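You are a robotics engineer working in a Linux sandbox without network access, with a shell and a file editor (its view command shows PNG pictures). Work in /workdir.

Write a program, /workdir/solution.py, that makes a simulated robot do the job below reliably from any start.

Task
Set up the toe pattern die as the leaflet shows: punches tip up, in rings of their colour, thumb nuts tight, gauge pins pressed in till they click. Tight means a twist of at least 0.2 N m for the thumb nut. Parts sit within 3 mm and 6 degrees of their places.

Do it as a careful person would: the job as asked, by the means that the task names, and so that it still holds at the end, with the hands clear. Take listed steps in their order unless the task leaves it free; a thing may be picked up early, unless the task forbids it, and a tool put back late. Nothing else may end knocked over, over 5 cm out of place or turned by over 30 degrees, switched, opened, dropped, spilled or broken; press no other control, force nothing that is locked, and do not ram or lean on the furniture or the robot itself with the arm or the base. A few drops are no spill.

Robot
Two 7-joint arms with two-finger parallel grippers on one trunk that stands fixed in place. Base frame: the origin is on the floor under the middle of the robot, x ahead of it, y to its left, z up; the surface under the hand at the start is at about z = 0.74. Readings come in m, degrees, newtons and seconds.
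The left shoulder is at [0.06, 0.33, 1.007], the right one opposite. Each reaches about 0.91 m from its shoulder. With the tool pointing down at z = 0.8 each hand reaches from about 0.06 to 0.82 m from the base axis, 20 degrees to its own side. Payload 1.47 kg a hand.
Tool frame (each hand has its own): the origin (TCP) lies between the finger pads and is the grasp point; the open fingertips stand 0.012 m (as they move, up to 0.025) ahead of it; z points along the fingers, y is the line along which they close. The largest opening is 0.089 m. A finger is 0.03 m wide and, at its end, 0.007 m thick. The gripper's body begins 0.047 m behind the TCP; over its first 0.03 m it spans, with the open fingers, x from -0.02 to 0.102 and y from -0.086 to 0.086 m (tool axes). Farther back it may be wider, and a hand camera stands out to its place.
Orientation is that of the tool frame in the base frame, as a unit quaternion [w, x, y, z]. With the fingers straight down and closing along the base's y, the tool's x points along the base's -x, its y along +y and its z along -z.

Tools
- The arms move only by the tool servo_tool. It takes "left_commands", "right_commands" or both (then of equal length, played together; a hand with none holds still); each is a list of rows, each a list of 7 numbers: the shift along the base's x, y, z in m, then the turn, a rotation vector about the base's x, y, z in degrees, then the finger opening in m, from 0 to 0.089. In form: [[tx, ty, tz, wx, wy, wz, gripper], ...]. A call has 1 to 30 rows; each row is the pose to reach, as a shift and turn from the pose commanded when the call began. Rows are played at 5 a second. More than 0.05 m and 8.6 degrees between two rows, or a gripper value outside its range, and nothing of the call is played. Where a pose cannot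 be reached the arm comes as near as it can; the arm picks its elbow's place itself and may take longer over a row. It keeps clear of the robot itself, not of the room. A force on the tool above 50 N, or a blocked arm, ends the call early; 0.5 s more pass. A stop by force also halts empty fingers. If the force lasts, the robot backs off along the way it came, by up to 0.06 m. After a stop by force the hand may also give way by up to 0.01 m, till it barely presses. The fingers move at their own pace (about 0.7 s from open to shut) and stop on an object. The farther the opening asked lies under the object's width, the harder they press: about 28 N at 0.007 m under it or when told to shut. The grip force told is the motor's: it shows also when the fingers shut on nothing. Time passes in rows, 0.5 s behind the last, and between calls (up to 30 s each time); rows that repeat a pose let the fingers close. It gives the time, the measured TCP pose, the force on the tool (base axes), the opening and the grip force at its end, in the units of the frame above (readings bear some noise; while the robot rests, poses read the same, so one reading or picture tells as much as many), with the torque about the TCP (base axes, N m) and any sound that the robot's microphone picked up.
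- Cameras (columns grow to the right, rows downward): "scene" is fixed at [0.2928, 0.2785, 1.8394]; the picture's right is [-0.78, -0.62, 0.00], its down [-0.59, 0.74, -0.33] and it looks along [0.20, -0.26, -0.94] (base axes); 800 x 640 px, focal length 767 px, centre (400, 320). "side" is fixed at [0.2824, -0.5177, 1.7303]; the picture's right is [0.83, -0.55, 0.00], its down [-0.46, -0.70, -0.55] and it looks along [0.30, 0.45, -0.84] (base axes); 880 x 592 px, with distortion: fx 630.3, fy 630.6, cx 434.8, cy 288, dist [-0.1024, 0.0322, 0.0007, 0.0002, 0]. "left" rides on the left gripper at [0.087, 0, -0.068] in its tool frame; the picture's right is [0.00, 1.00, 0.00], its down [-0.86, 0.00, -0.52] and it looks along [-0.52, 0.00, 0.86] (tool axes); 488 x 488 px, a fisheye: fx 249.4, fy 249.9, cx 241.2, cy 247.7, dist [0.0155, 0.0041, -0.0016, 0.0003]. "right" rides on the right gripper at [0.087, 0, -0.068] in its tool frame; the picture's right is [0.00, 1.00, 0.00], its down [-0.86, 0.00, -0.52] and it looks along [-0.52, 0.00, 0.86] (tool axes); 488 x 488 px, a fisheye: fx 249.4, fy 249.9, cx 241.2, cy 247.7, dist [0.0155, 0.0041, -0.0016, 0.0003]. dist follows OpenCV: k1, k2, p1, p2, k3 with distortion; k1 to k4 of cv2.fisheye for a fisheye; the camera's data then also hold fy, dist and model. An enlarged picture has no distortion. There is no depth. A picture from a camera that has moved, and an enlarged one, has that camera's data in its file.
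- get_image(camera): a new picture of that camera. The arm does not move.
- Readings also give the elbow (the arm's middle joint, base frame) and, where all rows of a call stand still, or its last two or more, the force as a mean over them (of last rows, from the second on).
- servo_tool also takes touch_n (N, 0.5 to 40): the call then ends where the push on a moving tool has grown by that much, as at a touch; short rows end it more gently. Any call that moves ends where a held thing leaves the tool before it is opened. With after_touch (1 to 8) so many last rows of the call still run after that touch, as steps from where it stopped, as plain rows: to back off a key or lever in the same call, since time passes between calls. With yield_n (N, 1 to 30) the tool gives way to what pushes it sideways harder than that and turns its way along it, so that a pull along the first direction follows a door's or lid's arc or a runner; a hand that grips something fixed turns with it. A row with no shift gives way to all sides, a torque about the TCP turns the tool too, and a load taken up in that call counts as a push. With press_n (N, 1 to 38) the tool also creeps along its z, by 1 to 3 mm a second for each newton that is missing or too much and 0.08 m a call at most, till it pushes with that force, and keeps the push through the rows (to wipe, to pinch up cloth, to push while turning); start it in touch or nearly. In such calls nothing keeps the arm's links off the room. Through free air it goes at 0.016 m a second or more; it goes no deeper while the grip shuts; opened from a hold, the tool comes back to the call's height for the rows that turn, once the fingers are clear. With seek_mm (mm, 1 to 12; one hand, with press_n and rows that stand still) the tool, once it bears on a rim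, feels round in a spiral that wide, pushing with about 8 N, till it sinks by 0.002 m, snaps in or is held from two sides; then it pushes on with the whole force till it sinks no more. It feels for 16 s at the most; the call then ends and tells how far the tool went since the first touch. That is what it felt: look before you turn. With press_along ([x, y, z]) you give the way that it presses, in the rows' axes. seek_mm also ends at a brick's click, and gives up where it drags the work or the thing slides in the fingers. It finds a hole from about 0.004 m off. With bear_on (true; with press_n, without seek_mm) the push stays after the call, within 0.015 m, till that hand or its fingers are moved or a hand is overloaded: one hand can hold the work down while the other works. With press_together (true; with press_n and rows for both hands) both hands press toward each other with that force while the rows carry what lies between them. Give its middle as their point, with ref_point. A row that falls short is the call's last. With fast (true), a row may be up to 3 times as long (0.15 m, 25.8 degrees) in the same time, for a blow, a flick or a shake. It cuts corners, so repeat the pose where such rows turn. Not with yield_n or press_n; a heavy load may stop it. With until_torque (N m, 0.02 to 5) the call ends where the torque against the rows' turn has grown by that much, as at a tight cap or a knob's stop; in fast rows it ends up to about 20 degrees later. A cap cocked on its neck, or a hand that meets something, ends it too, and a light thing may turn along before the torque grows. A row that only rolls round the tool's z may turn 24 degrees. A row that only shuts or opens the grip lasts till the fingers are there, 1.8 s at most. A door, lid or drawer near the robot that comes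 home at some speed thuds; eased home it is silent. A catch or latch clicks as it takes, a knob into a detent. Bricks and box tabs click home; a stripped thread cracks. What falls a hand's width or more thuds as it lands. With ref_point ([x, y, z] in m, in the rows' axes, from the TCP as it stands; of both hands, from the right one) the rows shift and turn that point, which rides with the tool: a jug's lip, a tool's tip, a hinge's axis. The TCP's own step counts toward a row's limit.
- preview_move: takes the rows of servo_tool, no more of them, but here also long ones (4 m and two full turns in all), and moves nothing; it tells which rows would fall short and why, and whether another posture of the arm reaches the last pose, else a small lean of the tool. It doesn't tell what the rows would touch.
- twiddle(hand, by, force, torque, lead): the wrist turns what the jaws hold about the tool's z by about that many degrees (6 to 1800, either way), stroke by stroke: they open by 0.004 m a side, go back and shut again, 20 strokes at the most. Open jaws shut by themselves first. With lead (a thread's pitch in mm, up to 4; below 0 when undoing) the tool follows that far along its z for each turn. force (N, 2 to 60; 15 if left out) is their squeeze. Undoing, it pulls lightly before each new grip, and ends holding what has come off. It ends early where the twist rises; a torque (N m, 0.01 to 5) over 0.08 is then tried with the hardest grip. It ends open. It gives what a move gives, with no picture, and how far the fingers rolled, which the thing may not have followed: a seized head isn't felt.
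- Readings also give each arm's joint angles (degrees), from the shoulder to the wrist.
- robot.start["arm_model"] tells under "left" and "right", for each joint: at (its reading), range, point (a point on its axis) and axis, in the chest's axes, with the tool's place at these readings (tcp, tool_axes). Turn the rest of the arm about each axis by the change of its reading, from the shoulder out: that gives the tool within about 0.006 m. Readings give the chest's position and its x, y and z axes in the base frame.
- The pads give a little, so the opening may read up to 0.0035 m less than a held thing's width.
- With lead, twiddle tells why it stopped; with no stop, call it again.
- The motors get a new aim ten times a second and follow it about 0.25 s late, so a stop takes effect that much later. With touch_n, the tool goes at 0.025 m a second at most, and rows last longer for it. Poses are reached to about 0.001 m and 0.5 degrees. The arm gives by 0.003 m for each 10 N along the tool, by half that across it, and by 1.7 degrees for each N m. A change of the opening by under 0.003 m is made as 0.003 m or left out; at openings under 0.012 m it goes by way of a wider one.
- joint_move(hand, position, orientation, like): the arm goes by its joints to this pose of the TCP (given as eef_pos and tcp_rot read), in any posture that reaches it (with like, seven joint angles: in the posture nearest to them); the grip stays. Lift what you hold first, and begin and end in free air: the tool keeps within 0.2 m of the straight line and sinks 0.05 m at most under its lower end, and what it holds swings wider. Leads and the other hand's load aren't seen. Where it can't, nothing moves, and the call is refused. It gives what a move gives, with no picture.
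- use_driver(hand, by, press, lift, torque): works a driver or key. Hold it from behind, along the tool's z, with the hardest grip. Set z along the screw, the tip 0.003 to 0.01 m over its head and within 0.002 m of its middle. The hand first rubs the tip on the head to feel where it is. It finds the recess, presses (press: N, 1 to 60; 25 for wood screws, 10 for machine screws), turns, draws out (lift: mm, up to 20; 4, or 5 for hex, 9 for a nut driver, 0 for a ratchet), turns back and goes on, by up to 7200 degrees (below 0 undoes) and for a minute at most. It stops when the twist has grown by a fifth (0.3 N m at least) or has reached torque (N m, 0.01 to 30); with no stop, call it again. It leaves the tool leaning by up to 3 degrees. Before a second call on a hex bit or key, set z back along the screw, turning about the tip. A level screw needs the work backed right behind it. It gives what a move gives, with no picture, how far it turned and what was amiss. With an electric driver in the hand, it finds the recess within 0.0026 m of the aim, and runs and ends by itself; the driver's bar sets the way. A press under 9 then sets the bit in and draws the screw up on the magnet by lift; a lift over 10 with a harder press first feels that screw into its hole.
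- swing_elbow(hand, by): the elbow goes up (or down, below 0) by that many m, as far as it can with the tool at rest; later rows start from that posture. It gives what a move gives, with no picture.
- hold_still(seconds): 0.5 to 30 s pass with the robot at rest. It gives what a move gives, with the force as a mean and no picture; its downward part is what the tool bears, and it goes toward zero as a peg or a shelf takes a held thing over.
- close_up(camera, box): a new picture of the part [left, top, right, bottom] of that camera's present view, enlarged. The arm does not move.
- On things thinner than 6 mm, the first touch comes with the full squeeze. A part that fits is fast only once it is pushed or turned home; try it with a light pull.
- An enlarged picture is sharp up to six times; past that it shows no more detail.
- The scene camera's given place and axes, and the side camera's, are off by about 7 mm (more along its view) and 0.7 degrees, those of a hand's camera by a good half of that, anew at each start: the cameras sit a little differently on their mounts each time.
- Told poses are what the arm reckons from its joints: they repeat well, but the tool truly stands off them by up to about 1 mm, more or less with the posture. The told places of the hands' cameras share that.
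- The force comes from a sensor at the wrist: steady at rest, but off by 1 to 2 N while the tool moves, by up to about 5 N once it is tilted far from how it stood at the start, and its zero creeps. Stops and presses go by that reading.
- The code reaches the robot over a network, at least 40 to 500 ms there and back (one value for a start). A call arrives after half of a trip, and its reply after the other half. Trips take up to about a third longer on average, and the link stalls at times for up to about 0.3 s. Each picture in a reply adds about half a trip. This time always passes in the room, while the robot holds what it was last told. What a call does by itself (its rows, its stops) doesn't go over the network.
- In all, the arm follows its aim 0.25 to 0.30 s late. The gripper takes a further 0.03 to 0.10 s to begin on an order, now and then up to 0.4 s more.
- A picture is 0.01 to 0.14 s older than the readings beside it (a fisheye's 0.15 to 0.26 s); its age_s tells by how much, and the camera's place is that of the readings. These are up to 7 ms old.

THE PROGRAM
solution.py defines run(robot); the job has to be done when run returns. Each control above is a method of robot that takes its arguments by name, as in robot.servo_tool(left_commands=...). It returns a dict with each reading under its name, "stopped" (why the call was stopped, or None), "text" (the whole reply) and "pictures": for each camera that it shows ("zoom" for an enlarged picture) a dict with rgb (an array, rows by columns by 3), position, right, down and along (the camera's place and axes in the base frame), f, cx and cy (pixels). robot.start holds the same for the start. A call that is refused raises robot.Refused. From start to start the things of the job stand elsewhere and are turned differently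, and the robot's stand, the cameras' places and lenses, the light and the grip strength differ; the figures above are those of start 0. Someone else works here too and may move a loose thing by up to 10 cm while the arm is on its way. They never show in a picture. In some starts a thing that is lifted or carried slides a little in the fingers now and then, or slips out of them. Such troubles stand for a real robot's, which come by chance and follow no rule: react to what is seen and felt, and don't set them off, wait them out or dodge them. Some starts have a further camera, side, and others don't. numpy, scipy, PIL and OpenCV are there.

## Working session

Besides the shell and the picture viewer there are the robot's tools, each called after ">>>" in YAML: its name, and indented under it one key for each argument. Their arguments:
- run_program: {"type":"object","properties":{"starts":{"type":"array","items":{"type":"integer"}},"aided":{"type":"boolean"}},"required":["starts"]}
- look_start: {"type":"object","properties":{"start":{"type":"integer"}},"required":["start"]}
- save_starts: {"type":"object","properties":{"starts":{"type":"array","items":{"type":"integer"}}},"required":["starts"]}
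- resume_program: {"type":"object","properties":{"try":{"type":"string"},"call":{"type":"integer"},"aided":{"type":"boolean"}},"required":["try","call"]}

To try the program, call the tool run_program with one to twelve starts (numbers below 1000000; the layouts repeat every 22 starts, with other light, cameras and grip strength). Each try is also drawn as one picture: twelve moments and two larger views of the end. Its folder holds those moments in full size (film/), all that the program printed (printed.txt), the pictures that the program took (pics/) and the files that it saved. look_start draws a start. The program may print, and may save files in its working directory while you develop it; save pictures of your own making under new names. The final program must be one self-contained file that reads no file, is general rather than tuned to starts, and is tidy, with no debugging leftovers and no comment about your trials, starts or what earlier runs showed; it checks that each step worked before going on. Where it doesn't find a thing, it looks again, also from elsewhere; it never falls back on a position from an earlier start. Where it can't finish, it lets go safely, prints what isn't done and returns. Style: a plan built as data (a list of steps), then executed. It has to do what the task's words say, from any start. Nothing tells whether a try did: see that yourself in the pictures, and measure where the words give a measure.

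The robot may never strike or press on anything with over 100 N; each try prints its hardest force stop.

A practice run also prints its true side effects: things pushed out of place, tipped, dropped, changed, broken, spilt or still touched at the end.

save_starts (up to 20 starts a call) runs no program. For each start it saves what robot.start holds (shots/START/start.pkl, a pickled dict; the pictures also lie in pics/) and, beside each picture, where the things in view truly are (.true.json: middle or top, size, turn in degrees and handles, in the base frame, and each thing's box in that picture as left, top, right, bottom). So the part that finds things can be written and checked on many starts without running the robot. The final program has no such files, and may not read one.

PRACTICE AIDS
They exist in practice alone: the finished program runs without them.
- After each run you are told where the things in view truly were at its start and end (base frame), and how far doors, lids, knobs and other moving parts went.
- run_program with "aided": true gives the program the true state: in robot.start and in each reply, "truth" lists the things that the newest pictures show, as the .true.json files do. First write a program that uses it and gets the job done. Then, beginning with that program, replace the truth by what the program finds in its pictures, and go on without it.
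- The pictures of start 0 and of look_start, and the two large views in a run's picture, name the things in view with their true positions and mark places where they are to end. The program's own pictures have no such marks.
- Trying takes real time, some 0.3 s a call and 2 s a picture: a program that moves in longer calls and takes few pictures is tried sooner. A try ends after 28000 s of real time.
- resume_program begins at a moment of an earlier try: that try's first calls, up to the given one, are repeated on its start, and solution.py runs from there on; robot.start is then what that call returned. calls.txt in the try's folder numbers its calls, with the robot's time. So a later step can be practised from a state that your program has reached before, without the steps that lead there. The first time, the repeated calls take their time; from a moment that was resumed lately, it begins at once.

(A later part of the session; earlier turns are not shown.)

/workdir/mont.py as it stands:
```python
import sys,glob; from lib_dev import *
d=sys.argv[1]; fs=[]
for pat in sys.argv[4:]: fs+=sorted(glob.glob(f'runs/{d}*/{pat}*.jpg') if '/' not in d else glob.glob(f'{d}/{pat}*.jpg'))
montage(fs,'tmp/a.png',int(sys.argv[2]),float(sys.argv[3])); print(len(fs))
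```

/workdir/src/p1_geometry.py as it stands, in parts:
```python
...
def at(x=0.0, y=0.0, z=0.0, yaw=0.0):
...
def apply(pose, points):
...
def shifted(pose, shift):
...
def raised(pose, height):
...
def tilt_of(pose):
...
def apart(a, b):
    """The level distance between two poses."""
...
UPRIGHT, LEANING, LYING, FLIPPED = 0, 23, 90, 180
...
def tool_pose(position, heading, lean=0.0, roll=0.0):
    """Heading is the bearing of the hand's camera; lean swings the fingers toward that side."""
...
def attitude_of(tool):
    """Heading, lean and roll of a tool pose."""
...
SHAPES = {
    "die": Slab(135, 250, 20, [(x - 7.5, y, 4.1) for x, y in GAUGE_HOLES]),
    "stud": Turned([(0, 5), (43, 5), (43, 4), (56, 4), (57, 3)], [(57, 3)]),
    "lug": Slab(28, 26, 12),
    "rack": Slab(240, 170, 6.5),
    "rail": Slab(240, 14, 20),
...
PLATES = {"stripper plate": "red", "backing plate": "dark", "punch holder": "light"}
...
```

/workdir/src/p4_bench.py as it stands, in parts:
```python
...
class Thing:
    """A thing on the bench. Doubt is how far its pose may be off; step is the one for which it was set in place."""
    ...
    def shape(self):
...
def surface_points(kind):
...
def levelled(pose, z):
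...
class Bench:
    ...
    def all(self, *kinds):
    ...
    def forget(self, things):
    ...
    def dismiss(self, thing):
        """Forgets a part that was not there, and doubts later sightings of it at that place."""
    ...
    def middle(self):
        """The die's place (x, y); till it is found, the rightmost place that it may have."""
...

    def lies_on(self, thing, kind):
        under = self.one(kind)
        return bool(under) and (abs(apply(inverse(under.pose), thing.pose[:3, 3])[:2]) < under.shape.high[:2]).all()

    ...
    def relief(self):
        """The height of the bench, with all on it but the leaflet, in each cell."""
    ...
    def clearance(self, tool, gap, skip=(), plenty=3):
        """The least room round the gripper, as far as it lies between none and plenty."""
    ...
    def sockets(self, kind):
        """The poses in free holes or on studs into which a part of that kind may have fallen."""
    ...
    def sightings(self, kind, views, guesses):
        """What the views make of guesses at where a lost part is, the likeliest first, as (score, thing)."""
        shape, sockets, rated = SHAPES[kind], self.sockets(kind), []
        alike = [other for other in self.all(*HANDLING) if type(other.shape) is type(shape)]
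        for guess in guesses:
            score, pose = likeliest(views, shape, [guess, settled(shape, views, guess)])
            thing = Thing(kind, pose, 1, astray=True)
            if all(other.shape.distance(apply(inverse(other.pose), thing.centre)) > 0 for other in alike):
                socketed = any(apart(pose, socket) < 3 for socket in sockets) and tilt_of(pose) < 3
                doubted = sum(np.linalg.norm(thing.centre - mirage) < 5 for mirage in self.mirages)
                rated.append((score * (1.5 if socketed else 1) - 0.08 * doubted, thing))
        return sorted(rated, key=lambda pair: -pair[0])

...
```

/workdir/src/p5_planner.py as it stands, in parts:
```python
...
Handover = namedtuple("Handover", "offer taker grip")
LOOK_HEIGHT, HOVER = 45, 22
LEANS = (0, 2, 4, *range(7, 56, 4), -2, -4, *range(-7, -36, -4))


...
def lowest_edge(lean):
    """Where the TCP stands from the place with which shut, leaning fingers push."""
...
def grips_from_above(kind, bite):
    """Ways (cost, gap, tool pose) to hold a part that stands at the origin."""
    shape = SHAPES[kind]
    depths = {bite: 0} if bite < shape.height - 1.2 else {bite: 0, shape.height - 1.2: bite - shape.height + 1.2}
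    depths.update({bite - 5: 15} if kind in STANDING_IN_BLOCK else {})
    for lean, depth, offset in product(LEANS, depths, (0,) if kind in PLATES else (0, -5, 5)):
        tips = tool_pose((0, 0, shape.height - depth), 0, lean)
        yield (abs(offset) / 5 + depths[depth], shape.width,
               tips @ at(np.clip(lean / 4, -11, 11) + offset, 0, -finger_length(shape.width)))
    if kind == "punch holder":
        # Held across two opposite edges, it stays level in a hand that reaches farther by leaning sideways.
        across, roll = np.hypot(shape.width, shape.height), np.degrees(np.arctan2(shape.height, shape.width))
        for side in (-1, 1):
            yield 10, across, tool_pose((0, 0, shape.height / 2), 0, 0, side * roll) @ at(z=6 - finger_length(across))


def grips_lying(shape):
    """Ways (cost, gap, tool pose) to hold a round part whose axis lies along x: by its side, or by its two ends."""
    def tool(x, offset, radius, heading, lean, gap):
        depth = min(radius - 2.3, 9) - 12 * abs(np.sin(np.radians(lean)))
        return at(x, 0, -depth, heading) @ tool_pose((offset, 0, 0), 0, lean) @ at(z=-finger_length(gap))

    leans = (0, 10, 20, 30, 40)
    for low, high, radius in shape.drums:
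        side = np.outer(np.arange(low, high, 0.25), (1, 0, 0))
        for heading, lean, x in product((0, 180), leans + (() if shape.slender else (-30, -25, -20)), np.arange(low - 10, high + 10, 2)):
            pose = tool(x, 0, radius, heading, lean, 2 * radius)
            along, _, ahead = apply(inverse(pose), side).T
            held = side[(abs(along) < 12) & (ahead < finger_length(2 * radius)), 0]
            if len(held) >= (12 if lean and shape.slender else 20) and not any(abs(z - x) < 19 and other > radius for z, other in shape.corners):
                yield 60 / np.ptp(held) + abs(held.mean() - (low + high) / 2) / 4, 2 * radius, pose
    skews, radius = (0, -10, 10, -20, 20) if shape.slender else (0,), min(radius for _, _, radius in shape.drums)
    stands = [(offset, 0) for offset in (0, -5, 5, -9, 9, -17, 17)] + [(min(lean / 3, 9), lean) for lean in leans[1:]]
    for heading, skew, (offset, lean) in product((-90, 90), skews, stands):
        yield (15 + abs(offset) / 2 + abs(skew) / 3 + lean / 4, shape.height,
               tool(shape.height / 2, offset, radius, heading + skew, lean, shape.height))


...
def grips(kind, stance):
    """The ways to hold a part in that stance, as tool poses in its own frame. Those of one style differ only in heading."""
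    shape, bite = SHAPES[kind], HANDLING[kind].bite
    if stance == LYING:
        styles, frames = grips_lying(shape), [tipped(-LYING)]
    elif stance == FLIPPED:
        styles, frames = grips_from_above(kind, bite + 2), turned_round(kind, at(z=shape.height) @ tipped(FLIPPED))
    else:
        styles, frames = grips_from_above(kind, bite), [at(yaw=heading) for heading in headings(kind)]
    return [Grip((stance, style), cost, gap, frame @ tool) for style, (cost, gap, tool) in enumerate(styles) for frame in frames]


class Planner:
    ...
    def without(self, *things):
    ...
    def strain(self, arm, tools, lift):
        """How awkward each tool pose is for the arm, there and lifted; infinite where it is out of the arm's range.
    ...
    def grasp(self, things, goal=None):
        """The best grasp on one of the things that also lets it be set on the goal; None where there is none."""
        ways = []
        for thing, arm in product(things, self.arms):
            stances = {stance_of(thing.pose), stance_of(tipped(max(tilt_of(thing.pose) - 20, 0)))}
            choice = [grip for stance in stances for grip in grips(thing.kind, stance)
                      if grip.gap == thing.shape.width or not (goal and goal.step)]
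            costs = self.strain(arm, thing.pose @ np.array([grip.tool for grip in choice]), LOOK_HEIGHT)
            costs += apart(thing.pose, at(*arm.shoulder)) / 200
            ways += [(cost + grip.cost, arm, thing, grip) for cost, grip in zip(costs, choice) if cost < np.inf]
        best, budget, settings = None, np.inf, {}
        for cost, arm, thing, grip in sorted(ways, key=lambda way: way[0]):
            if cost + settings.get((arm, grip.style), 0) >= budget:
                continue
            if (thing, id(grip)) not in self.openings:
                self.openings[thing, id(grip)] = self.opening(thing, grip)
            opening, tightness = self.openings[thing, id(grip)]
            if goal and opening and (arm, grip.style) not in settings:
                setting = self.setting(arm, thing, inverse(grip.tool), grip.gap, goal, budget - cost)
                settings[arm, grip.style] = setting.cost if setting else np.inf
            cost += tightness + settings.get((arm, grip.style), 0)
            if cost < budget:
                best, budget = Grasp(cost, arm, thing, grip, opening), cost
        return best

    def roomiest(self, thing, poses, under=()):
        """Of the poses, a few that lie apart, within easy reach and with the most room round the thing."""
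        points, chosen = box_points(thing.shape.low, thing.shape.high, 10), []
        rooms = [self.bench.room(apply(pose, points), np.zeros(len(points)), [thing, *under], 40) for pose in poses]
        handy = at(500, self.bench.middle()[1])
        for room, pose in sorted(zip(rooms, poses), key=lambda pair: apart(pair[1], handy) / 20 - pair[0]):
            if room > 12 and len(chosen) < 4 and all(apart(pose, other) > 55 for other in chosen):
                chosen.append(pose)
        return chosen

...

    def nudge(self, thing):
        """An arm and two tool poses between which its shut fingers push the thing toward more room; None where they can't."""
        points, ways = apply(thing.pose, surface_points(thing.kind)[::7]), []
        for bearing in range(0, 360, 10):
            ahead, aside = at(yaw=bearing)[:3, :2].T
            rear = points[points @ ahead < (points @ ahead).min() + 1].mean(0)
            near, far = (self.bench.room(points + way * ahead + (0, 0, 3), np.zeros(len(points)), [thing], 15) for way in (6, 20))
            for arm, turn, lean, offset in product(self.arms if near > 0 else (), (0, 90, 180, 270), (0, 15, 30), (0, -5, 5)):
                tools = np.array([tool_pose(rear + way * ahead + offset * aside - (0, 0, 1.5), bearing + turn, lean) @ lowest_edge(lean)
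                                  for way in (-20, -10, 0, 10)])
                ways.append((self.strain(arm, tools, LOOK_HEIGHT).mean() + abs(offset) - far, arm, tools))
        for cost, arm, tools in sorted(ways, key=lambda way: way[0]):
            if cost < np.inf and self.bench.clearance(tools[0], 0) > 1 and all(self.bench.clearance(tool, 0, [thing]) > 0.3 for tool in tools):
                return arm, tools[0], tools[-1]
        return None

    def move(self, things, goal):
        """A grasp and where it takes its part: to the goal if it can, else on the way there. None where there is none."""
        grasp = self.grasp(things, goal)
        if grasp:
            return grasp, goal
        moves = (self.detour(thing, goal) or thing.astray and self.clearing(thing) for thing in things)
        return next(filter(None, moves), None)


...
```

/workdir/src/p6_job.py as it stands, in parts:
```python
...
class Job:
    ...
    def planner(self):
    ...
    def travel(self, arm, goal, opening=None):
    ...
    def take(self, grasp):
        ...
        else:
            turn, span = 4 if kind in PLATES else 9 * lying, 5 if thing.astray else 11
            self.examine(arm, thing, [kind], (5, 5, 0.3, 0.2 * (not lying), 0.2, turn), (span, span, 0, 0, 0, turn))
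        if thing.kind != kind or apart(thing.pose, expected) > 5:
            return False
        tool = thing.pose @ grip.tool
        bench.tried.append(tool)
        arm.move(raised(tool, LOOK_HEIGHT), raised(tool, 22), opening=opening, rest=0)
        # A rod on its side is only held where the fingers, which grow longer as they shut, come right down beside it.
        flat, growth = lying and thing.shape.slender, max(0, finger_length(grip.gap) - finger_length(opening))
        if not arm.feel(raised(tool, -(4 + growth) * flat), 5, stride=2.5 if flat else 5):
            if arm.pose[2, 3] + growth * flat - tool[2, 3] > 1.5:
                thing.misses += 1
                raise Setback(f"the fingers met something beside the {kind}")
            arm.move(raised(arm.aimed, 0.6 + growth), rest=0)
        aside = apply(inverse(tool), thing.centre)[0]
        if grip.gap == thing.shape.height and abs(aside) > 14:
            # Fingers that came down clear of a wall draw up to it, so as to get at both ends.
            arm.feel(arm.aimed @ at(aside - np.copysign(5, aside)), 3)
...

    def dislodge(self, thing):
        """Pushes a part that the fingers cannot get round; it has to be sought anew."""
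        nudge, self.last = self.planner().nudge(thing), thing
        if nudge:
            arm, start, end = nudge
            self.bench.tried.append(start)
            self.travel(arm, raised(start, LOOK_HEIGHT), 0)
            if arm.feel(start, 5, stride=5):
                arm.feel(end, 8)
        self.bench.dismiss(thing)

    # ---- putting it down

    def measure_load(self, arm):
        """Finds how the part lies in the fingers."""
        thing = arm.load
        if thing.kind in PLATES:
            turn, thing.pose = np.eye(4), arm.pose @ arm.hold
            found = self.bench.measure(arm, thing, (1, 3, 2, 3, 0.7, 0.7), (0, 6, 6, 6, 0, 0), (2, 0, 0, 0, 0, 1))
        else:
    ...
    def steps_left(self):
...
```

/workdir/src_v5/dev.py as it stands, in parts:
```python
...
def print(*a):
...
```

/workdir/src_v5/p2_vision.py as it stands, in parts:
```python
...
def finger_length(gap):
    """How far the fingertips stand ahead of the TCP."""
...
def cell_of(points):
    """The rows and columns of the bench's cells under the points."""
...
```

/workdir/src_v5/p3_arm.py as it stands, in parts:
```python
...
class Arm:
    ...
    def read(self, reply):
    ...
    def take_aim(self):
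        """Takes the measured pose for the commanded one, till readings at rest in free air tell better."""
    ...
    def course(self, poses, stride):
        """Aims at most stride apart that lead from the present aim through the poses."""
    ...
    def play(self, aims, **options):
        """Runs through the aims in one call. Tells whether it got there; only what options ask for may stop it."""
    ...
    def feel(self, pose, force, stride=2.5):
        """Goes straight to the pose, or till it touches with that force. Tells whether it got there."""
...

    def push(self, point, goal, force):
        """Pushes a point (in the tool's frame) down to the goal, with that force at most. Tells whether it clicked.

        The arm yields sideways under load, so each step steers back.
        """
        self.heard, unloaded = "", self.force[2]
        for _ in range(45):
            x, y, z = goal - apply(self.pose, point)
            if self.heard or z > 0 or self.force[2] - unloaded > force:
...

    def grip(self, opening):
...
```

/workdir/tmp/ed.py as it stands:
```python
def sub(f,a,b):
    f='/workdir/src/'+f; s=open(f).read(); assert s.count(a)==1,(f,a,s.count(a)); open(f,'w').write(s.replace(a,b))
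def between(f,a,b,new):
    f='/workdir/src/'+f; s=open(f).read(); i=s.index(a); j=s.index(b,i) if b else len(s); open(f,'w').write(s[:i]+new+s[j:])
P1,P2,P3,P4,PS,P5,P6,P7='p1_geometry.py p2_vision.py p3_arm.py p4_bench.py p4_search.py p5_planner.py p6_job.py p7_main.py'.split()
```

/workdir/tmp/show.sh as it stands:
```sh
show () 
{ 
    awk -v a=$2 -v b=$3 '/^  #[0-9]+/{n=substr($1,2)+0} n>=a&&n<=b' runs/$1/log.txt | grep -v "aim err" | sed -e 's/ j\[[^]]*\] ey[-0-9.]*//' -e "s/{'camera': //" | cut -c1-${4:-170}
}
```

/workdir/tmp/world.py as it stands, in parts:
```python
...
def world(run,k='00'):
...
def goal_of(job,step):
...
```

>>> run_program:
  starts: [2028,2029,2030,2031,2032]
  aided: true

```text
start 2028: the program ran to its end; ended at 313 s after 159 calls; force stops 0; side effects: none; picture: runs/032_start2028/film.png
truly, at the start (base frame, m): backing plate middle [0.523, 0.196, 0.762], turned -97.0 degrees; punch holder middle [0.612, 0.185, 0.769], turned -97.0 degrees; stripper plate middle [0.434, 0.206, 0.763], turned -97.0 degrees; large punch middle [0.548, -0.326, 0.765], turned -94.0 degrees; medium punch middle [0.515, -0.243, 0.765], turned -94.0 degrees; medium punch middle [0.545, -0.366, 0.765], turned -94.0 degrees; medium punch middle [0.591, -0.289, 0.765], turned -94.0 degrees; medium punch middle [0.502, -0.402, 0.765], turned -94.0 degrees; small punch middle [0.512, -0.283, 0.765], turned -94.0 degrees; small punch middle [0.509, -0.323, 0.765], turned -94.0 degrees; small punch middle [0.505, -0.362, 0.765], turned -94.0 degrees; small punch middle [0.555, -0.246, 0.765], turned -94.0 degrees; small punch middle [0.551, -0.286, 0.765], turned -94.0 degrees; small punch middle [0.542, -0.405, 0.765],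 turned -94.0 degrees; urethane spring middle [0.714, -0.38, 0.748], turned 37.0 degrees; urethane spring middle [0.702, -0.507, 0.748], turned 34.0 degrees
truly, at the end (base frame, m): backing plate middle [0.618, -0.06, 0.762], turned -90.0 degrees; punch holder middle [0.617, -0.06, 0.773], turned -90.0 degrees; stripper plate middle [0.434, 0.206, 0.763], turned -97.0 degrees; large punch middle [0.548, -0.326, 0.765], turned -94.0 degrees; medium punch middle [0.515, -0.243, 0.765], turned -94.0 degrees; medium punch middle [0.545, -0.366, 0.765], turned -94.0 degrees; medium punch middle [0.591, -0.289, 0.765], turned -94.0 degrees; medium punch middle [0.502, -0.402, 0.765], turned -94.0 degrees; small punch middle [0.512, -0.283, 0.765], turned -94.0 degrees; small punch middle [0.509, -0.323, 0.765], turned -94.0 degrees; small punch middle [0.505, -0.362, 0.765], turned -94.0 degrees; small punch middle [0.555, -0.246, 0.765], turned -94.0 degrees; small punch middle [0.551, -0.286, 0.765], turned -94.0 degrees; small punch middle [0.542, -0.405, 0.765], turned -94.0 degrees; urethane spring middle [0.714, -0.38, 0.748], turned 37.0 degrees; urethane spring middle [0.702, -0.507, 0.748], turned 34.0 degrees
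#65 Setback: FORCED drop of the backing plate at [606.0, -4.0, 831.0]
#79 found backing plate [586.0, -0.0, 771.0] tilt 6
#82 Setback: the hands cannot get at the backing plate
#96 found backing plate [574.0, 0.0, 771.0] tilt 5
#125 Setback: FORCED drop of the punch holder at [623.0, 156.0, 776.0]
#139 found punch holder [622.0, 156.0, 770.0] tilt 0
#159 ENDED at step 2 t=312

start 2029: the program ran to its end; ended at 864 s after 423 calls; force stops 1, the hardest at 50 N; side effects: none; picture: runs/032_start2029/film.png
truly, at the start (base frame, m): backing plate middle [0.578, 0.304, 0.762], turned -69.0 degrees; punch holder middle [0.661, 0.337, 0.769], turned -69.0 degrees; stripper plate middle [0.494, 0.271, 0.763], turned -69.0 degrees; large punch middle [0.622, -0.3, 0.765], turned -90.0 degrees; medium punch middle [0.582, -0.22, 0.765], turned -90.0 degrees; medium punch middle [0.622, -0.34, 0.765], turned -90.0 degrees; medium punch middle [0.662, -0.26, 0.765], turned -90.0 degrees; medium punch middle [0.582, -0.38, 0.765], turned -90.0 degrees; small punch middle [0.582, -0.26, 0.765], turned -90.0 degrees; small punch middle [0.582, -0.3, 0.765], turned -90.0 degrees; small punch middle [0.582, -0.34, 0.765], turned -90.0 degrees; small punch middle [0.622, -0.22, 0.765], turned -90.0 degrees; small punch middle [0.622, -0.26, 0.765], turned -90.0 degrees; small punch middle [0.622, -0.38, 0.765], turned -90.0 degrees; urethane spring middle [0.743, -0.176, 0.748], turned 121.0 degrees; urethane spring middle [0.851, -0.249, 0.748], turned -76.0 degrees
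truly, at the end (base frame, m): backing plate middle [0.667, -0.01, 0.762], turned -90.0 degrees; punch holder middle [0.754, 0.126, 0.761], turned -39.0 degrees; stripper plate middle [0.494, 0.271, 0.763], turned -69.0 degrees; large punch middle [0.622, -0.3, 0.765], turned -90.0 degrees; medium punch middle [0.582, -0.22, 0.765], turned -90.0 degrees; medium punch middle [0.622, -0.34, 0.765], turned -90.0 degrees; medium punch middle [0.662, -0.26, 0.765], turned -90.0 degrees; medium punch middle [0.582, -0.38, 0.765], turned -90.0 degrees; small punch middle [0.582, -0.26, 0.765], turned -90.0 degrees; small punch middle [0.582, -0.3, 0.765], turned -90.0 degrees; small punch middle [0.582, -0.34, 0.765], turned -90.0 degrees; small punch middle [0.622, -0.22, 0.765], turned -90.0 degrees; small punch middle [0.622, -0.26, 0.765], turned -90.0 degrees; small punch middle [0.622, -0.38, 0.765], turned -90.0 degrees; urethane spring middle [0.743, -0.176, 0.748], turned 121.0 degrees; urethane spring middle [0.851, -0.249, 0.748], turned -76.0 degrees
#61 Setback: FORCED drop of the backing plate at [655.0, 1.0, 830.0]
#75 found backing plate [627.0, -12.0, 762.0] tilt 1
#81 Setback: the left arm was stopped: stopped in row 1 (left hand): the force on the tool passed its limit at 50 N (the readings are from after the stop); the commanded pose is now the measured one
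#118 Setback: the hands cannot get at the backing plate
#132 found backing plate [626.0, -29.0, 762.0] tilt 1
#135 Setback: the hands cannot get at the backing plate
#149 found backing plate [628.0, -10.0, 762.0] tilt 0
#177 Setback: FORCED drop of the punch holder at [675.0, 114.0, 829.0]
#190 found punch holder [749.0, 136.0, 760.0] tilt 25
#193 Setback: the hands cannot get at the punch holder
#207 found punch holder [755.0, 126.0, 761.0] tilt 27
#207 Setback: the hands cannot get at the punch holder
#219 found punch holder [755.0, 126.0, 762.0] tilt 27
#219 Setback: the hands cannot get at the punch holder
#231 found punch holder [755.0, 126.0, 761.0] tilt 27
#231 Setback: the hands cannot get at the punch holder
#243 found punch holder [754.0, 126.0, 762.0] tilt 27
#243 Setback: the hands cannot get at the punch holder
#270 found punch holder [755.0, 126.0, 761.0] tilt 27
#270 Setback: the hands cannot get at the punch holder
#411 found punch holder [824.0, -85.0, 755.0] tilt 45
#411 Setback: the hands cannot get at the punch holder
#423 found punch holder [824.0, -127.0, 757.0] tilt 48
#423 grasp = self.grasp(things, goal)
  File "solution.py", line 1441, in grasp
    choice = [grip for stance in stances for grip in grips(thing.kind, stance)
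                                                     ~~~~~^^^^^^^^^^^^^^^^^^^^
  File "solution.py", line 1383, in grips
    return [Grip((stance, style), cost, gap, frame @ tool) for style, (cost, gap, tool) in enumerate(styles) for frame in frames]
                                                                                           ~~~~~~~~~^^^^^^^^
  File "solution.py", line 1350, in grips_lying
    for low, high, radius in shape.drums:
                             ^^^^^^^^^^^
AttributeError: 'Slab' object has no attribute 'drums'

start 2030: the program ran to its end; ended at 764 s after 366 calls; force stops 0; side effects: none; picture: runs/032_start2030/film.png
truly, at the start (base frame, m): backing plate middle [0.563, 0.224, 0.762], turned -68.0 degrees; punch holder middle [0.647, 0.258, 0.769], turned -68.0 degrees; stripper plate middle [0.48, 0.191, 0.763], turned -68.0 degrees; large punch middle [0.597, -0.378, 0.765], turned -99.0 degrees; medium punch middle [0.569, -0.293, 0.765], turned -99.0 degrees; medium punch middle [0.591, -0.418, 0.765], turned -99.0 degrees; medium punch middle [0.643, -0.344, 0.765], turned -99.0 degrees; medium punch middle [0.546, -0.451, 0.765], turned -99.0 degrees; small punch middle [0.563, -0.332, 0.765], turned -99.0 degrees; small punch middle [0.557, -0.372, 0.765], turned -99.0 degrees; small punch middle [0.551, -0.412, 0.765], turned -99.0 degrees; small punch middle [0.609, -0.299, 0.765], turned -99.0 degrees; small punch middle [0.603, -0.338, 0.765], turned -99.0 degrees; small punch middle [0.585, -0.457, 0.765], turned -99.0 degrees; urethane spring middle [0.407, -0.228, 0.748], turned 48.0 degrees; urethane spring middle [0.69, -0.624, 0.748], turned 167.0 degrees
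truly, at the end (base frame, m): backing plate middle [0.515, -0.037, 0.742], turned -81.0 degrees; punch holder middle [0.647, 0.258, 0.769], turned -68.0 degrees; stripper plate middle [0.48, 0.191, 0.763], turned -68.0 degrees; large punch middle [0.597, -0.378, 0.765], turned -99.0 degrees; medium punch middle [0.569, -0.293, 0.765], turned -99.0 degrees; medium punch middle [0.591, -0.418, 0.765], turned -99.0 degrees; medium punch middle [0.643, -0.344, 0.765], turned -99.0 degrees; medium punch middle [0.546, -0.451, 0.765], turned -99.0 degrees; small punch middle [0.563, -0.332, 0.765], turned -99.0 degrees; small punch middle [0.557, -0.372, 0.765], turned -99.0 degrees; small punch middle [0.551, -0.412, 0.765], turned -99.0 degrees; small punch middle [0.609, -0.299, 0.765], turned -99.0 degrees; small punch middle [0.603, -0.338, 0.765], turned -99.0 degrees; small punch middle [0.585, -0.457, 0.765], turned -99.0 degrees; urethane spring middle [0.407, -0.228, 0.748], turned 48.0 degrees; urethane spring middle [0.69, -0.624, 0.748], turned 167.0 degrees
#65 Setback: FORCED drop of the backing plate at [591.0, 1.0, 829.0]
#82 found backing plate [537.0, -32.0, 753.0] tilt 24
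#85 Setback: the hands cannot get at the backing plate
#99 found backing plate [528.0, -32.0, 742.0] tilt 0
#99 Setback: the hands cannot get at the backing plate
#111 found backing plate [529.0, -32.0, 742.0] tilt 1
#111 Setback: the hands cannot get at the backing plate
#123 found backing plate [529.0, -32.0, 742.0] tilt 1
#123 Setback: the hands cannot get at the backing plate
#135 found backing plate [529.0, -32.0, 741.0] tilt 0
#135 Setback: the hands cannot get at the backing plate
#147 found backing plate [529.0, -32.0, 742.0] tilt 1
#147 Setback: the hands cannot get at the backing plate
#175 found backing plate [529.0, -32.0, 742.0] tilt 0
#175 Setback: the hands cannot get at the backing plate
#209 found backing plate [529.0, -32.0, 742.0] tilt 0
#209 Setback: the hands cannot get at the backing plate
#242 found backing plate [528.0, -10.0, 754.0] tilt 16
#246 Setback: the hands cannot get at the backing plate
#277 Setback: the left arm was stopped: out of reach
#306 found backing plate [531.0, -29.0, 755.0] tilt 15
#313 Setback: the hands cannot get at the backing plate
#327 found backing plate [515.0, -37.0, 742.0] tilt 0
#327 Setback: the hands cannot get at the backing plate
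#339 found backing plate [515.0, -36.0, 742.0] tilt 1
#339 Setback: the hands cannot get at the backing plate
#351 found backing plate [515.0, -37.0, 741.0] tilt 0
#351 Setback: the hands cannot get at the backing plate
#363 found backing plate [515.0, -37.0, 742.0] tilt 0
#363 Setback: the hands cannot get at the backing plate
#363 Giving up: new attempts do not help
#366 ENDED at step 0 t=764

start 2031: the program ran to its end; ended at 303 s after 142 calls; force stops 0; side effects: none; picture: runs/032_start2031/film.png
truly, at the start (base frame, m): backing plate middle [0.558, 0.167, 0.762], turned -79.0 degrees; punch holder middle [0.647, 0.184, 0.769], turned -79.0 degrees; stripper plate middle [0.47, 0.15, 0.763], turned -79.0 degrees; large punch middle [0.607, -0.387, 0.765], turned -94.0 degrees; medium punch middle [0.573, -0.305, 0.765], turned -94.0 degrees; medium punch middle [0.605, -0.427, 0.765], turned -94.0 degrees; medium punch middle [0.65, -0.35, 0.765], turned -94.0 degrees; medium punch middle [0.562, -0.464, 0.765], turned -94.0 degrees; small punch middle [0.57, -0.345, 0.765], turned -94.0 degrees; small punch middle [0.567, -0.384, 0.765], turned -94.0 degrees; small punch middle [0.565, -0.424, 0.765], turned -94.0 degrees; small punch middle [0.613, -0.307, 0.765], turned -94.0 degrees; small punch middle [0.61, -0.347, 0.765], turned -94.0 degrees; small punch middle [0.602, -0.467, 0.765], turned -94.0 degrees; urethane spring middle [0.758, -0.161, 0.748], turned 161.0 degrees; urethane spring middle [0.777, -0.32, 0.748], turned 54.0 degrees
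truly, at the end (base frame, m): backing plate middle [0.667, -0.111, 0.762], turned 90.0 degrees; punch holder middle [0.668, -0.111, 0.773], turned -90.0 degrees; stripper plate middle [0.47, 0.15, 0.763], turned -79.0 degrees; large punch middle [0.607, -0.387, 0.765], turned -94.0 degrees; medium punch middle [0.573, -0.305, 0.765], turned -94.0 degrees; medium punch middle [0.605, -0.427, 0.765], turned -94.0 degrees; medium punch middle [0.65, -0.35, 0.765], turned -94.0 degrees; medium punch middle [0.562, -0.464, 0.765], turned -94.0 degrees; small punch middle [0.57, -0.345, 0.765], turned -94.0 degrees; small punch middle [0.567, -0.384, 0.765], turned -94.0 degrees; small punch middle [0.565, -0.424, 0.765], turned -94.0 degrees; small punch middle [0.613, -0.307, 0.765], turned -94.0 degrees; small punch middle [0.61, -0.347, 0.765], turned -94.0 degrees; small punch middle [0.602, -0.467, 0.765], turned -94.0 degrees; urethane spring middle [0.758, -0.161, 0.748], turned 161.0 degrees; urethane spring middle [0.777, -0.32, 0.748], turned 54.0 degrees
#63 Setback: FORCED drop of the backing plate at [587.0, 86.0, 779.0]
#77 found backing plate [586.0, 86.0, 762.0] tilt 0
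#106 Setback: FORCED drop of the punch holder at [656.0, 16.0, 829.0]
#119 found punch holder [639.0, 16.0, 773.0] tilt 5
#142 ENDED at step 2 t=302

start 2032: the program ran to its end; ended at 302 s after 159 calls; force stops 0; side effects: none; picture: runs/032_start2032/film.png
truly, at the start (base frame, m): backing plate middle [0.568, 0.242, 0.762], turned -65.0 degrees; punch holder middle [0.65, 0.28, 0.769], turned -65.0 degrees; stripper plate middle [0.486, 0.204, 0.763], turned -65.0 degrees; large punch middle [0.516, -0.384, 0.765], turned -106.0 degrees; medium punch middle [0.5, -0.296, 0.765], turned -106.0 degrees; medium punch middle [0.505, -0.423, 0.765], turned -106.0 degrees; medium punch middle [0.566, -0.357, 0.765], turned -106.0 degrees; medium punch middle [0.455, -0.45, 0.765], turned -106.0 degrees; small punch middle [0.489, -0.335, 0.765], turned -106.0 degrees; small punch middle [0.478, -0.373, 0.765], turned -106.0 degrees; small punch middle [0.466, -0.412, 0.765], turned -106.0 degrees; small punch middle [0.538, -0.307, 0.765], turned -106.0 degrees; small punch middle [0.527, -0.346, 0.765], turned -106.0 degrees; small punch middle [0.494, -0.461, 0.765], turned -106.0 degrees; urethane spring middle [0.543, -0.155, 0.748], turned 118.0 degrees; urethane spring middle [0.776, -0.391, 0.748], turned 137.0 degrees
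truly, at the end (base frame, m): backing plate middle [0.617, -0.06, 0.762], turned -90.0 degrees; punch holder middle [0.617, -0.06, 0.773], turned -90.0 degrees; stripper plate middle [0.486, 0.204, 0.763], turned -65.0 degrees; large punch middle [0.516, -0.384, 0.765], turned -106.0 degrees; medium punch middle [0.5, -0.296, 0.765], turned -106.0 degrees; medium punch middle [0.505, -0.423, 0.765], turned -106.0 degrees; medium punch middle [0.566, -0.357, 0.765], turned -106.0 degrees; medium punch middle [0.455, -0.45, 0.765], turned -106.0 degrees; small punch middle [0.489, -0.335, 0.765], turned -106.0 degrees; small punch middle [0.478, -0.373, 0.765], turned -106.0 degrees; small punch middle [0.466, -0.412, 0.765], turned -106.0 degrees; small punch middle [0.538, -0.307, 0.765], turned -106.0 degrees; small punch middle [0.527, -0.346, 0.765], turned -106.0 degrees; small punch middle [0.494, -0.461, 0.765], turned -106.0 degrees; urethane spring middle [0.543, -0.155, 0.748], turned 118.0 degrees; urethane spring middle [0.776, -0.391, 0.748], turned 137.0 degrees
#61 Setback: FORCED drop of the backing plate at [614.0, -31.0, 831.0]
#75 found backing plate [584.0, -43.0, 761.0] tilt 0
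#79 Setback: the hands cannot get at the backing plate
#93 found backing plate [599.0, -59.0, 762.0] tilt 0
#124 Setback: FORCED drop of the punch holder at [631.0, -6.0, 830.0]
#138 found punch holder [651.0, -15.0, 773.0] tilt 5
#159 ENDED at step 2 t=302
```

```bash
cd /workdir && python3 tmp/mont.py 032_start2028 300 s79 032_start2029:s75 032_start2029:s132 032_start2029:s190 032_start2030:s82 032_start2030:s99 032_start2032:s75 032_start2031:s119 032_start2032:s138; . tmp/show.sh; show 032_start2029 75 84 200 | grep -v close_up; show 032_start2030 82 85 200;  show 032_start2028 79 82 200
```

```text
  -- sighting backing plate 0.76 at [627.1, -11.8, 762.1] tilt 1 yaw -179
>> found backing plate [627.0, -12.0, 762.0] tilt 1
==== state f75 at call 75, real 132 s, cpu 19 s
  -- choose backing plate at [627.0, -11.8, 760.1] left att [-89.0, -0.0, -1.0] gap 56/72 cost 18.1  cpu 0.1
  #76 t146 servo r 20  p[459.8, -329.7, 1040.6] g88.8 F[-0.1, -0.5, 0.4] 
  #77 t151 servo l 19  p[627.7, -11.7, 828.6] g71.6 F[0.3, 0.2, -0.1] 
    f0078_083_backing_plate sup 0.90/160 at [628.72, -10.98, 759.53] yaw -179.25 d [-1.69, -0.8, -0.6, 0.1, 0.07, 0.02]
  #79 t152 servo l 2  p[628.9, -11.3, 804.8] g71.6 F[0.0, 0.1, -0.2] 
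  #80 t154 servo l 6 {'touch_n': 5} p[629.2, -10.8, 783.1] g71.6 F[0.2, -0.4, 0.2] 
  #81 t156 servo l 3  p[629.7, -11.9, 788.4] g0.0 F[-0.4, 0.3, 0.9] ['stops so far: 1, the hardest at 50 N', 'stopped in row 1 (left hand): the force on the tool passed its limit at 50 N (the readings
>> Setback: the left arm was stopped: stopped in row 1 (left hand): the force on the tool passed its limit at 50 N (the readings are from after the stop); the commanded pose is now the measured one
  #82 t157 servo l 3  p[630.0, -11.9, 788.8] g4.0 F[-0.1, 0.1, 1.2] ['stops so far: 1, the hardest at 50 N']
  #83 t159 servo l 7  p[630.4, -11.4, 833.1] g4.0 F[0.1, 0.4, -0.1] ['stops so far: 1, the hardest at 50 N']
  #84 t161 servo r 3  p[459.9, -329.6, 1040.6] g88.8 F[-0.2, -0.5, 0.5] ['stops so far: 1, the hardest at 50 N']
  #82 close_up 'right', 'box': [75, 65, 372, 323]}
  -- sighting backing plate 0.77 at [537.1, -32.0, 753.1] tilt 24 yaw 0
>> found backing plate [537.0, -32.0, 753.0] tilt 24
==== state f82 at call 82, real 134 s, cpu 20 s
  #83 t153 servo r 16  p[583.1, -51.0, 831.5] g0.0 F[0.0, 0.0, 0.0] 
  #84 t156 servo r 11 {'touch_n': 5} p[583.7, -50.6, 786.2] g0.0 F[0.4, 0.1, 0.0] 
  #85 t159 servo r 13 {'touch_n': 8} p[553.4, -50.6, 786.5] g0.0 F[0.4, 0.0, -0.4] 
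>> Setback: the hands cannot get at the backing plate
  #79 close_up 'right', 'box': [77, 73, 376, 328]}
  -- sighting backing plate 0.62 at [586.4, -0.4, 771.0] tilt 6 yaw 15
>> found backing plate [586.0, -0.0, 771.0] tilt 6
==== state f79 at call 79, real 132 s, cpu 19 s
  #80 t153 servo r 17  p[657.2, -78.0, 832.4] g0.0 F[0.5, -0.2, 0.2] 
  #81 t156 servo r 11 {'touch_n': 5} p[657.3, -78.4, 786.8] g0.0 F[0.4, 0.0, 0.1] 
  #82 t159 servo r 13 {'touch_n': 8} p[628.2, -83.2, 787.7] g0.0 F[1.1, 0.3, 0.2] 
>> Setback: the hands cannot get at the backing plate
```

View /workdir/tmp/a.png

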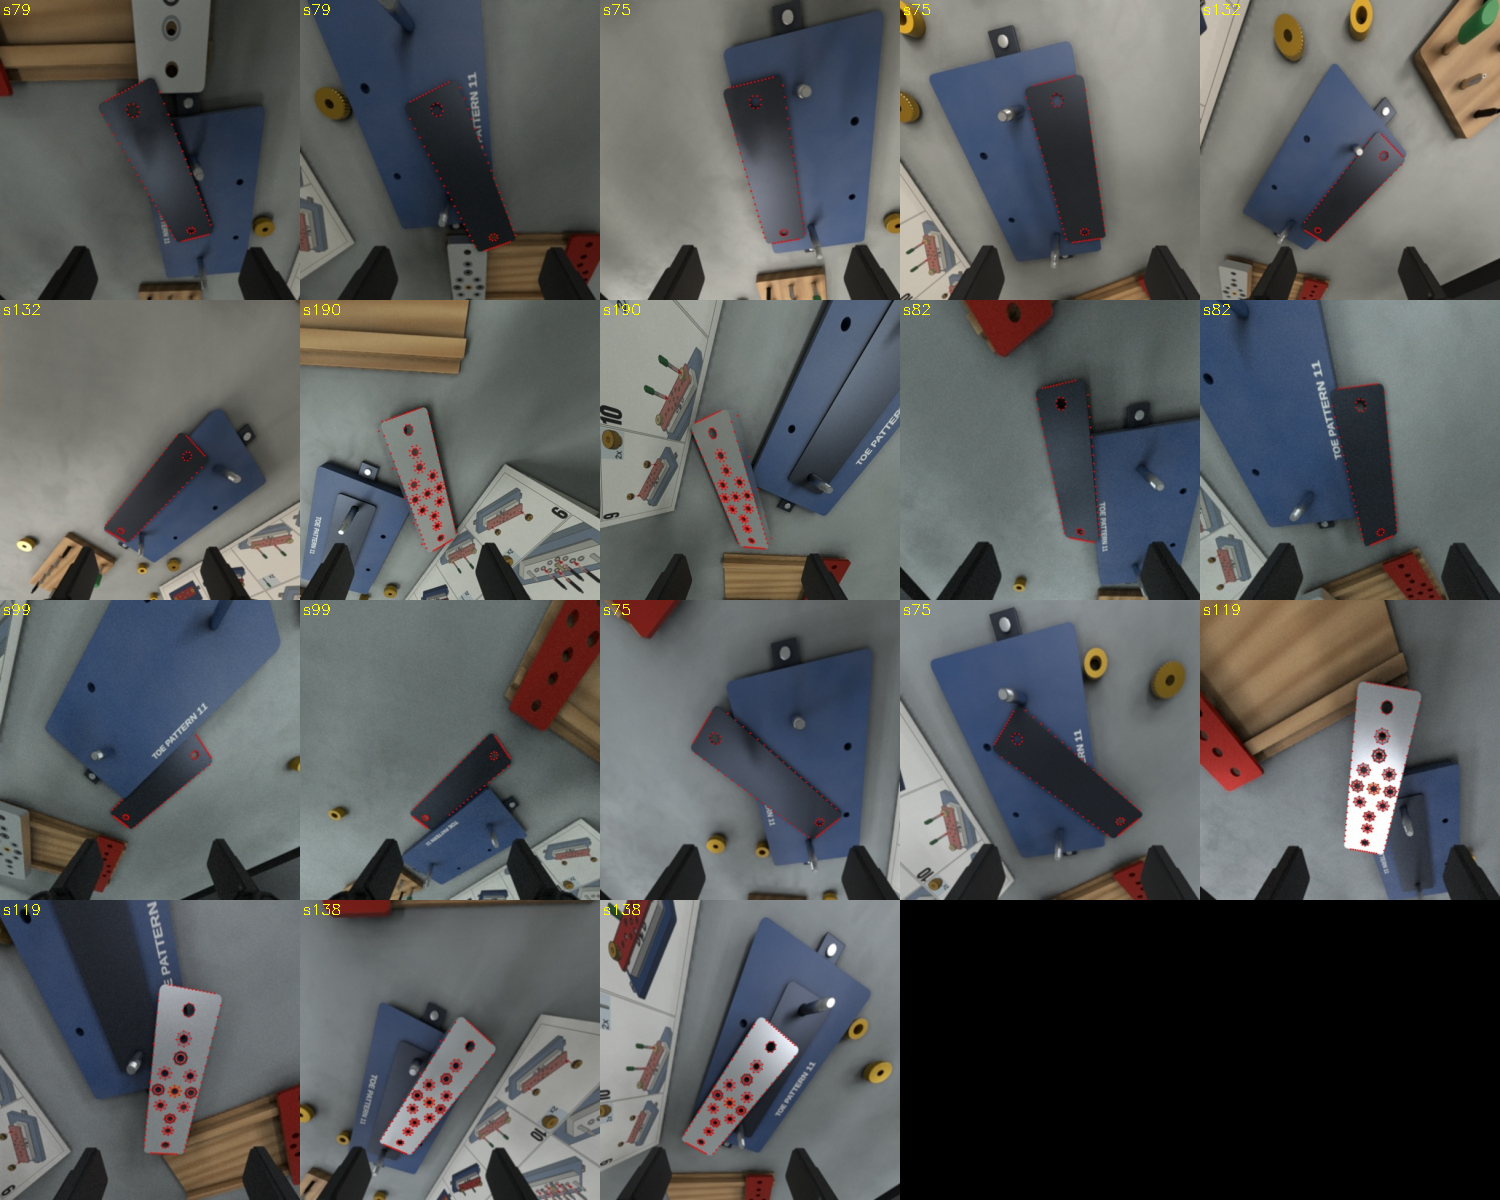

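```bash
cd /workdir && export OMP_NUM_THREADS=1 && . tmp/show.sh; show 032_start2031 60 62 120 | grep servo | tail -1; show 032_start2031 104 106 120 | grep servo | head -1; python3 - <<'E'
exec(open('/workdir/tmp/ed.py').read())
sub(P5,'LOOK_HEIGHT, HOVER = 45, 22\n','LOOK_HEIGHT, HOVER = 45, 22\nMAKESHIFT = 20  # Grips of this cost or more only serve to shift a part to where it can be taken better.\n')
between(P5,'    if kind == "punch holder":\n        # Held across','def grips_lying','''    # A plate may also be held off its middle, or across two opposite edges by a hand that leans sideways.
    for lean, offset, roll in product((0, -12, 12, 24, 36), range(-75, 76, 25), (0, -9, 9, -18, 18)) if kind in PLATES else ():
        sine, cosine = abs(np.sin(np.radians(roll))), np.cos(np.radians(roll))
        gap, depth = shape.width * cosine + shape.height * sine, min(shape.height - 1.2, 6) + shape.width * sine / 2
        yield (MAKESHIFT + abs(offset) / 4 + abs(roll) / 3, gap,
               tool_pose((offset, 0, shape.height - depth), 0, lean, roll) @ at(lean / 4, 0, -finger_length(gap)))


''')
sub(P5,'yield (15 + abs(offset) / 2 + abs(skew) / 3','yield (MAKESHIFT + abs(offset) / 2 + abs(skew) / 3')
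sub(P5,'''                      if grip.gap == thing.shape.width or not (goal and goal.step)]''','''                      if grip.cost < MAKESHIFT or not (goal and goal.step)]''')
sub(P5,'''    if stance == LYING:
        styles, frames = grips_lying''','''    if stance == LYING and kind not in PLATES:
        styles, frames = grips_lying''')
between(P5,'    def nudge(self, thing):','    def move(self, things, goal):','''    def pushes(self, thing):
        """Ways (cost, path of the fingertips) to push a round part toward more room."""
        points = apply(thing.pose, surface_points(thing.kind)[::7])
        for bearing in range(0, 360, 10):
            ahead, aside = at(yaw=bearing)[:3, :2].T
            rear = points[points @ ahead < (points @ ahead).min() + 1].mean(0) - (0, 0, 1.5)
            near, far = (self.bench.room(points + way * ahead + (0, 0, 3), np.zeros(len(points)), [thing], 15) for way in (6, 20))
            for offset in (0, -5, 5) if near > 0 else ():
                yield abs(offset) - far, [rear + way * ahead + offset * aside for way in (-20, -10, 0, 10)]

    def drags(self, plate):
        """Ways (cost, path of the fingertips) to press on a plate and draw it to where it can be gripped."""
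        points, later = apply(plate.pose, surface_points(plate.kind)[::23]), self.without(plate)
        for bearing in range(0, 360, 30):
            for way in (20, 40, 65):
                shift = apply(at(yaw=bearing), (way, 0, 0))
                if later.bench.room(points + shift + (0, 0, 3), np.zeros(len(points)), (), 1) <= 0:
                    break
                moved = Thing(plate.kind, shifted(plate.pose, shift))
                grasp = later.grasp([moved])
                cost = (grasp.cost if grasp else 70) + way / 8 + apart(moved.pose, self.bench.handy()) / 10
                for offset in (0, -40, 40):
                    top = apply(plate.pose, (0, offset, plate.shape.height))
                    yield cost + abs(offset) / 4, [top + (0, 0, 9), top, top + shift / 2, top + shift]

    def shove(self, thing):
        """An arm and the tool poses along which its shut fingers best shift the thing; None where they can't."""
        ways = []
        for cost, path in self.drags(thing) if thing.kind in PLATES else self.pushes(thing):
            bearing = np.degrees(np.arctan2(*(path[-1] - path[0])[1::-1]))
            for arm, turn, lean in product(self.arms, (0, 90, 180, 270), (0, 15, 30)):
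                tools = np.array([tool_pose(point, bearing + turn, lean) @ lowest_edge(lean) for point in path])
                ways.append((cost + self.strain(arm, tools, LOOK_HEIGHT).mean(), arm, tools))
        for cost, arm, tools in sorted(ways, key=lambda way: way[0]):
            if cost < np.inf and self.bench.clearance(tools[0], 0) > 1 and all(self.bench.clearance(tool, 0, [thing]) > 0.3 for tool in tools):
                return arm, tools
        return None

''')
sub(P5,'''        handy = at(500, self.bench.middle()[1])
        for room, pose in sorted(zip(rooms, poses), key=lambda pair: apart(pair[1], handy) / 20''','''        for room, pose in sorted(zip(rooms, poses), key=lambda pair: apart(pair[1], self.bench.handy()) / 20''')
sub(P4,'''    def lies_on(self''','''    def handy(self):
        """A place that both hands reach with ease."""
        return at(500, self.middle()[1])

    def lies_on(self''')
between(P6,'    def dislodge(self','    # ---- putting it down','''    def dislodge(self, thing):
        """Pushes or drags a part that the fingers cannot get round; it has to be sought anew."""
        shove, self.last = self.planner().shove(thing), thing
        self.bench.dismiss(thing)
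        if shove:
            arm, tools = shove
            self.bench.tried.append(tools[0])
            self.bench.things.append(thing)
            self.travel(arm, raised(tools[0], LOOK_HEIGHT), 0)
            self.bench.forget([thing])
            if thing.kind not in PLATES:
                if arm.feel(tools[0], 5, stride=5):
                    arm.feel(tools[-1], 8)
            elif not arm.feel(raised(tools[1], -4), 5):
                arm.wipe(tools[-1][:3, 3] - tools[1][:3, 3])
            thing.pose = shifted(thing.pose, (arm.pose[:3, 3] - tools[-1 if thing.kind not in PLATES else 1][:3, 3]) * (1, 1, 0))

''')
between(P6,'    def dislodge(self','    # ---- putting it down','''    def dislodge(self, thing):
        """Pushes or drags a part that the fingers cannot get round; it has to be sought anew."""
        shove, self.last = self.planner().shove(thing), thing
        if shove:
            arm, tools = shove
            self.bench.tried.append(tools[0])
            self.travel(arm, raised(tools[0], LOOK_HEIGHT), 0)
            if thing.kind in PLATES:
                arm.feel(raised(tools[1], -4), 5)
                arm.wipe(tools[-1][:3, 3] - tools[1][:3, 3])
            elif arm.feel(tools[0], 5, stride=5):
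                arm.feel(tools[-1], 8)
        self.bench.dismiss(thing)

''')
sub(P3,'''    def push(self, point''','''    def wipe(self, shift):
        """Goes by a level shift while it presses down."""
        self.play([self.aim] * 3 + self.course([shifted(self.aimed, shift)], 3), press_n=12, press_along=[0, 0, -1])
        self.take_aim()

    def push(self, point''')
sub(P6,'''        # A rod on its side is only held where the fingers, which grow longer as they shut, come right down beside it.
        flat, growth = lying and thing.shape.slender, max(0, finger_length(grip.gap) - finger_length(opening))
''','''        # A low part is only held where the fingers, which grow longer as they shut, come right down on the ground beside it.
        flat = thing.astray and bench.clearance(raised(tool, -3.5), grip.gap, [thing]) <= 0
        growth = max(0, finger_length(grip.gap) - finger_length(opening))
''')
sub(P4,'''            thing = Thing(kind, pose, 1, astray=True)
''','''            ground = relief[cell_of(apply(pose, shape.bearings))].max()
            if kind in PLATES and tilt_of(pose) < 2.5 and abs(pose[2, 3] - ground) < 3:
                pose = levelled(pose, ground)
            thing = Thing(kind, pose, 1, astray=True)
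''')
sub(P4,'shape, sockets, rated = SHAPES[kind], self.sockets(kind), []','shape, sockets, relief, rated = SHAPES[kind], self.sockets(kind), self.relief(), []')
E
cat > tmp/st.py <<'E'
exec(open('tmp/pl.py').read().split('def one')[0])
for a in sys.argv[1:]:
    run,tag=a.split(':'); job=world(run,tag); b=job.bench; th=b.things[-1]; step=job.steps_left()[0]; t0=time.time()
    g=b.relief; b.things.pop(); ground=b.relief()[cell_of(apply(th.pose,th.shape.bearings))].max(); b.things.append(th)
    if tilt_of(th.pose)<2.5 and abs(th.pose[2,3]-ground)<3: th.pose=levelled(th.pose,ground)
    mv=job.planner().move([th],goal_of(job,step)); s=''
    if mv: s=f"{mv[0].arm.side} cost {mv[0].cost:.0f} gripcost {mv[0].grip.cost:.0f} off {mv[0].grip.tool[1,3]:.0f} att {np.round(attitude_of(th.pose@mv[0].grip.tool))} to {np.round(mv[1].poses[0][:3,3])}"
    else:
        sv=job.planner().shove(th); s=f"shove {sv[0].side} {np.round(sv[1][1][:3,3])} by {np.round(sv[1][-1][:3,3]-sv[1][1][:3,3])} att {np.round(attitude_of(sv[1][0]))}" if sv else 'NONE'
    print(a,th.kind,np.round(th.centre),round(tilt_of(th.pose)),s,f'{time.time()-t0:.0f}s')
E
python3 tmp/st.py 032_start2028:f79 032_start2029:f75 032_start2029:f132 032_start2029:f190 032_start2029:f207 032_start2030:f82 032_start2030:f99 032_start2030:f242 032_start2030:f327 032_start2032:f75
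```

```text
  #62 t118 servo l 3  p[585.1, 87.3, 797.9] g64.8 F[0.1, 0.4, 0.5] 
  #104 t213 servo l 27  p[655.6, 20.0, 854.5] g55.9 F[-0.3, 0.7, -4.3] 
032_start2028:f79 backing plate [586.  -0. 771.] 6 left cost 35 gripcost 26 off -25 att [-75.  -5.   3.] to [522. 198. 760.] 0s
032_start2029:f75 backing plate [627. -12. 762.] 0 left cost 17 gripcost 5 off 0 att [-89.  -0.   0.] to [667. -10. 760.] 0s
032_start2029:f132 backing plate [626. -29. 762.] 0 left cost 17 gripcost 5 off 0 att [-86.  -0.   0.] to [667. -10. 760.] 0s
032_start2029:f190 punch holder [749. 136. 760.] 25 left cost 47 gripcost 20 off 4 att [-38.  21. -27.] to [579. 305. 760.] 0s
032_start2029:f207 punch holder [755. 126. 761.] 27 left cost 49 gripcost 23 off 3 att [-28.  21. -20.] to [579. 305. 760.] 0s
032_start2030:f82 backing plate [537. -32. 753.] 24 shove left [536. -32. 779.] by [-32. -56.   0.] att [-30.  -0.  -0.] 1s
032_start2030:f99 backing plate [528. -32. 742.] 0 left cost 50 gripcost 39 off -75 att [-89.  -0.   0.] to [564. 223. 760.] 0s
032_start2030:f242 backing plate [528. -10. 754.] 16 left cost 41 gripcost 26 off -25 att [-88.  10.  13.] to [564. 223. 760.] 0s
032_start2030:f327 backing plate [515. -37. 742.] 0 left cost 43 gripcost 32 off 50 att [-81.  -0.   0.] to [564. 223. 760.] 0s
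032_start2032:f75 backing plate [584. -43. 762.] 0 left cost 16 gripcost 5 off 0 att [-52.  -0.  -0.] to [617. -60. 760.] 0s
```

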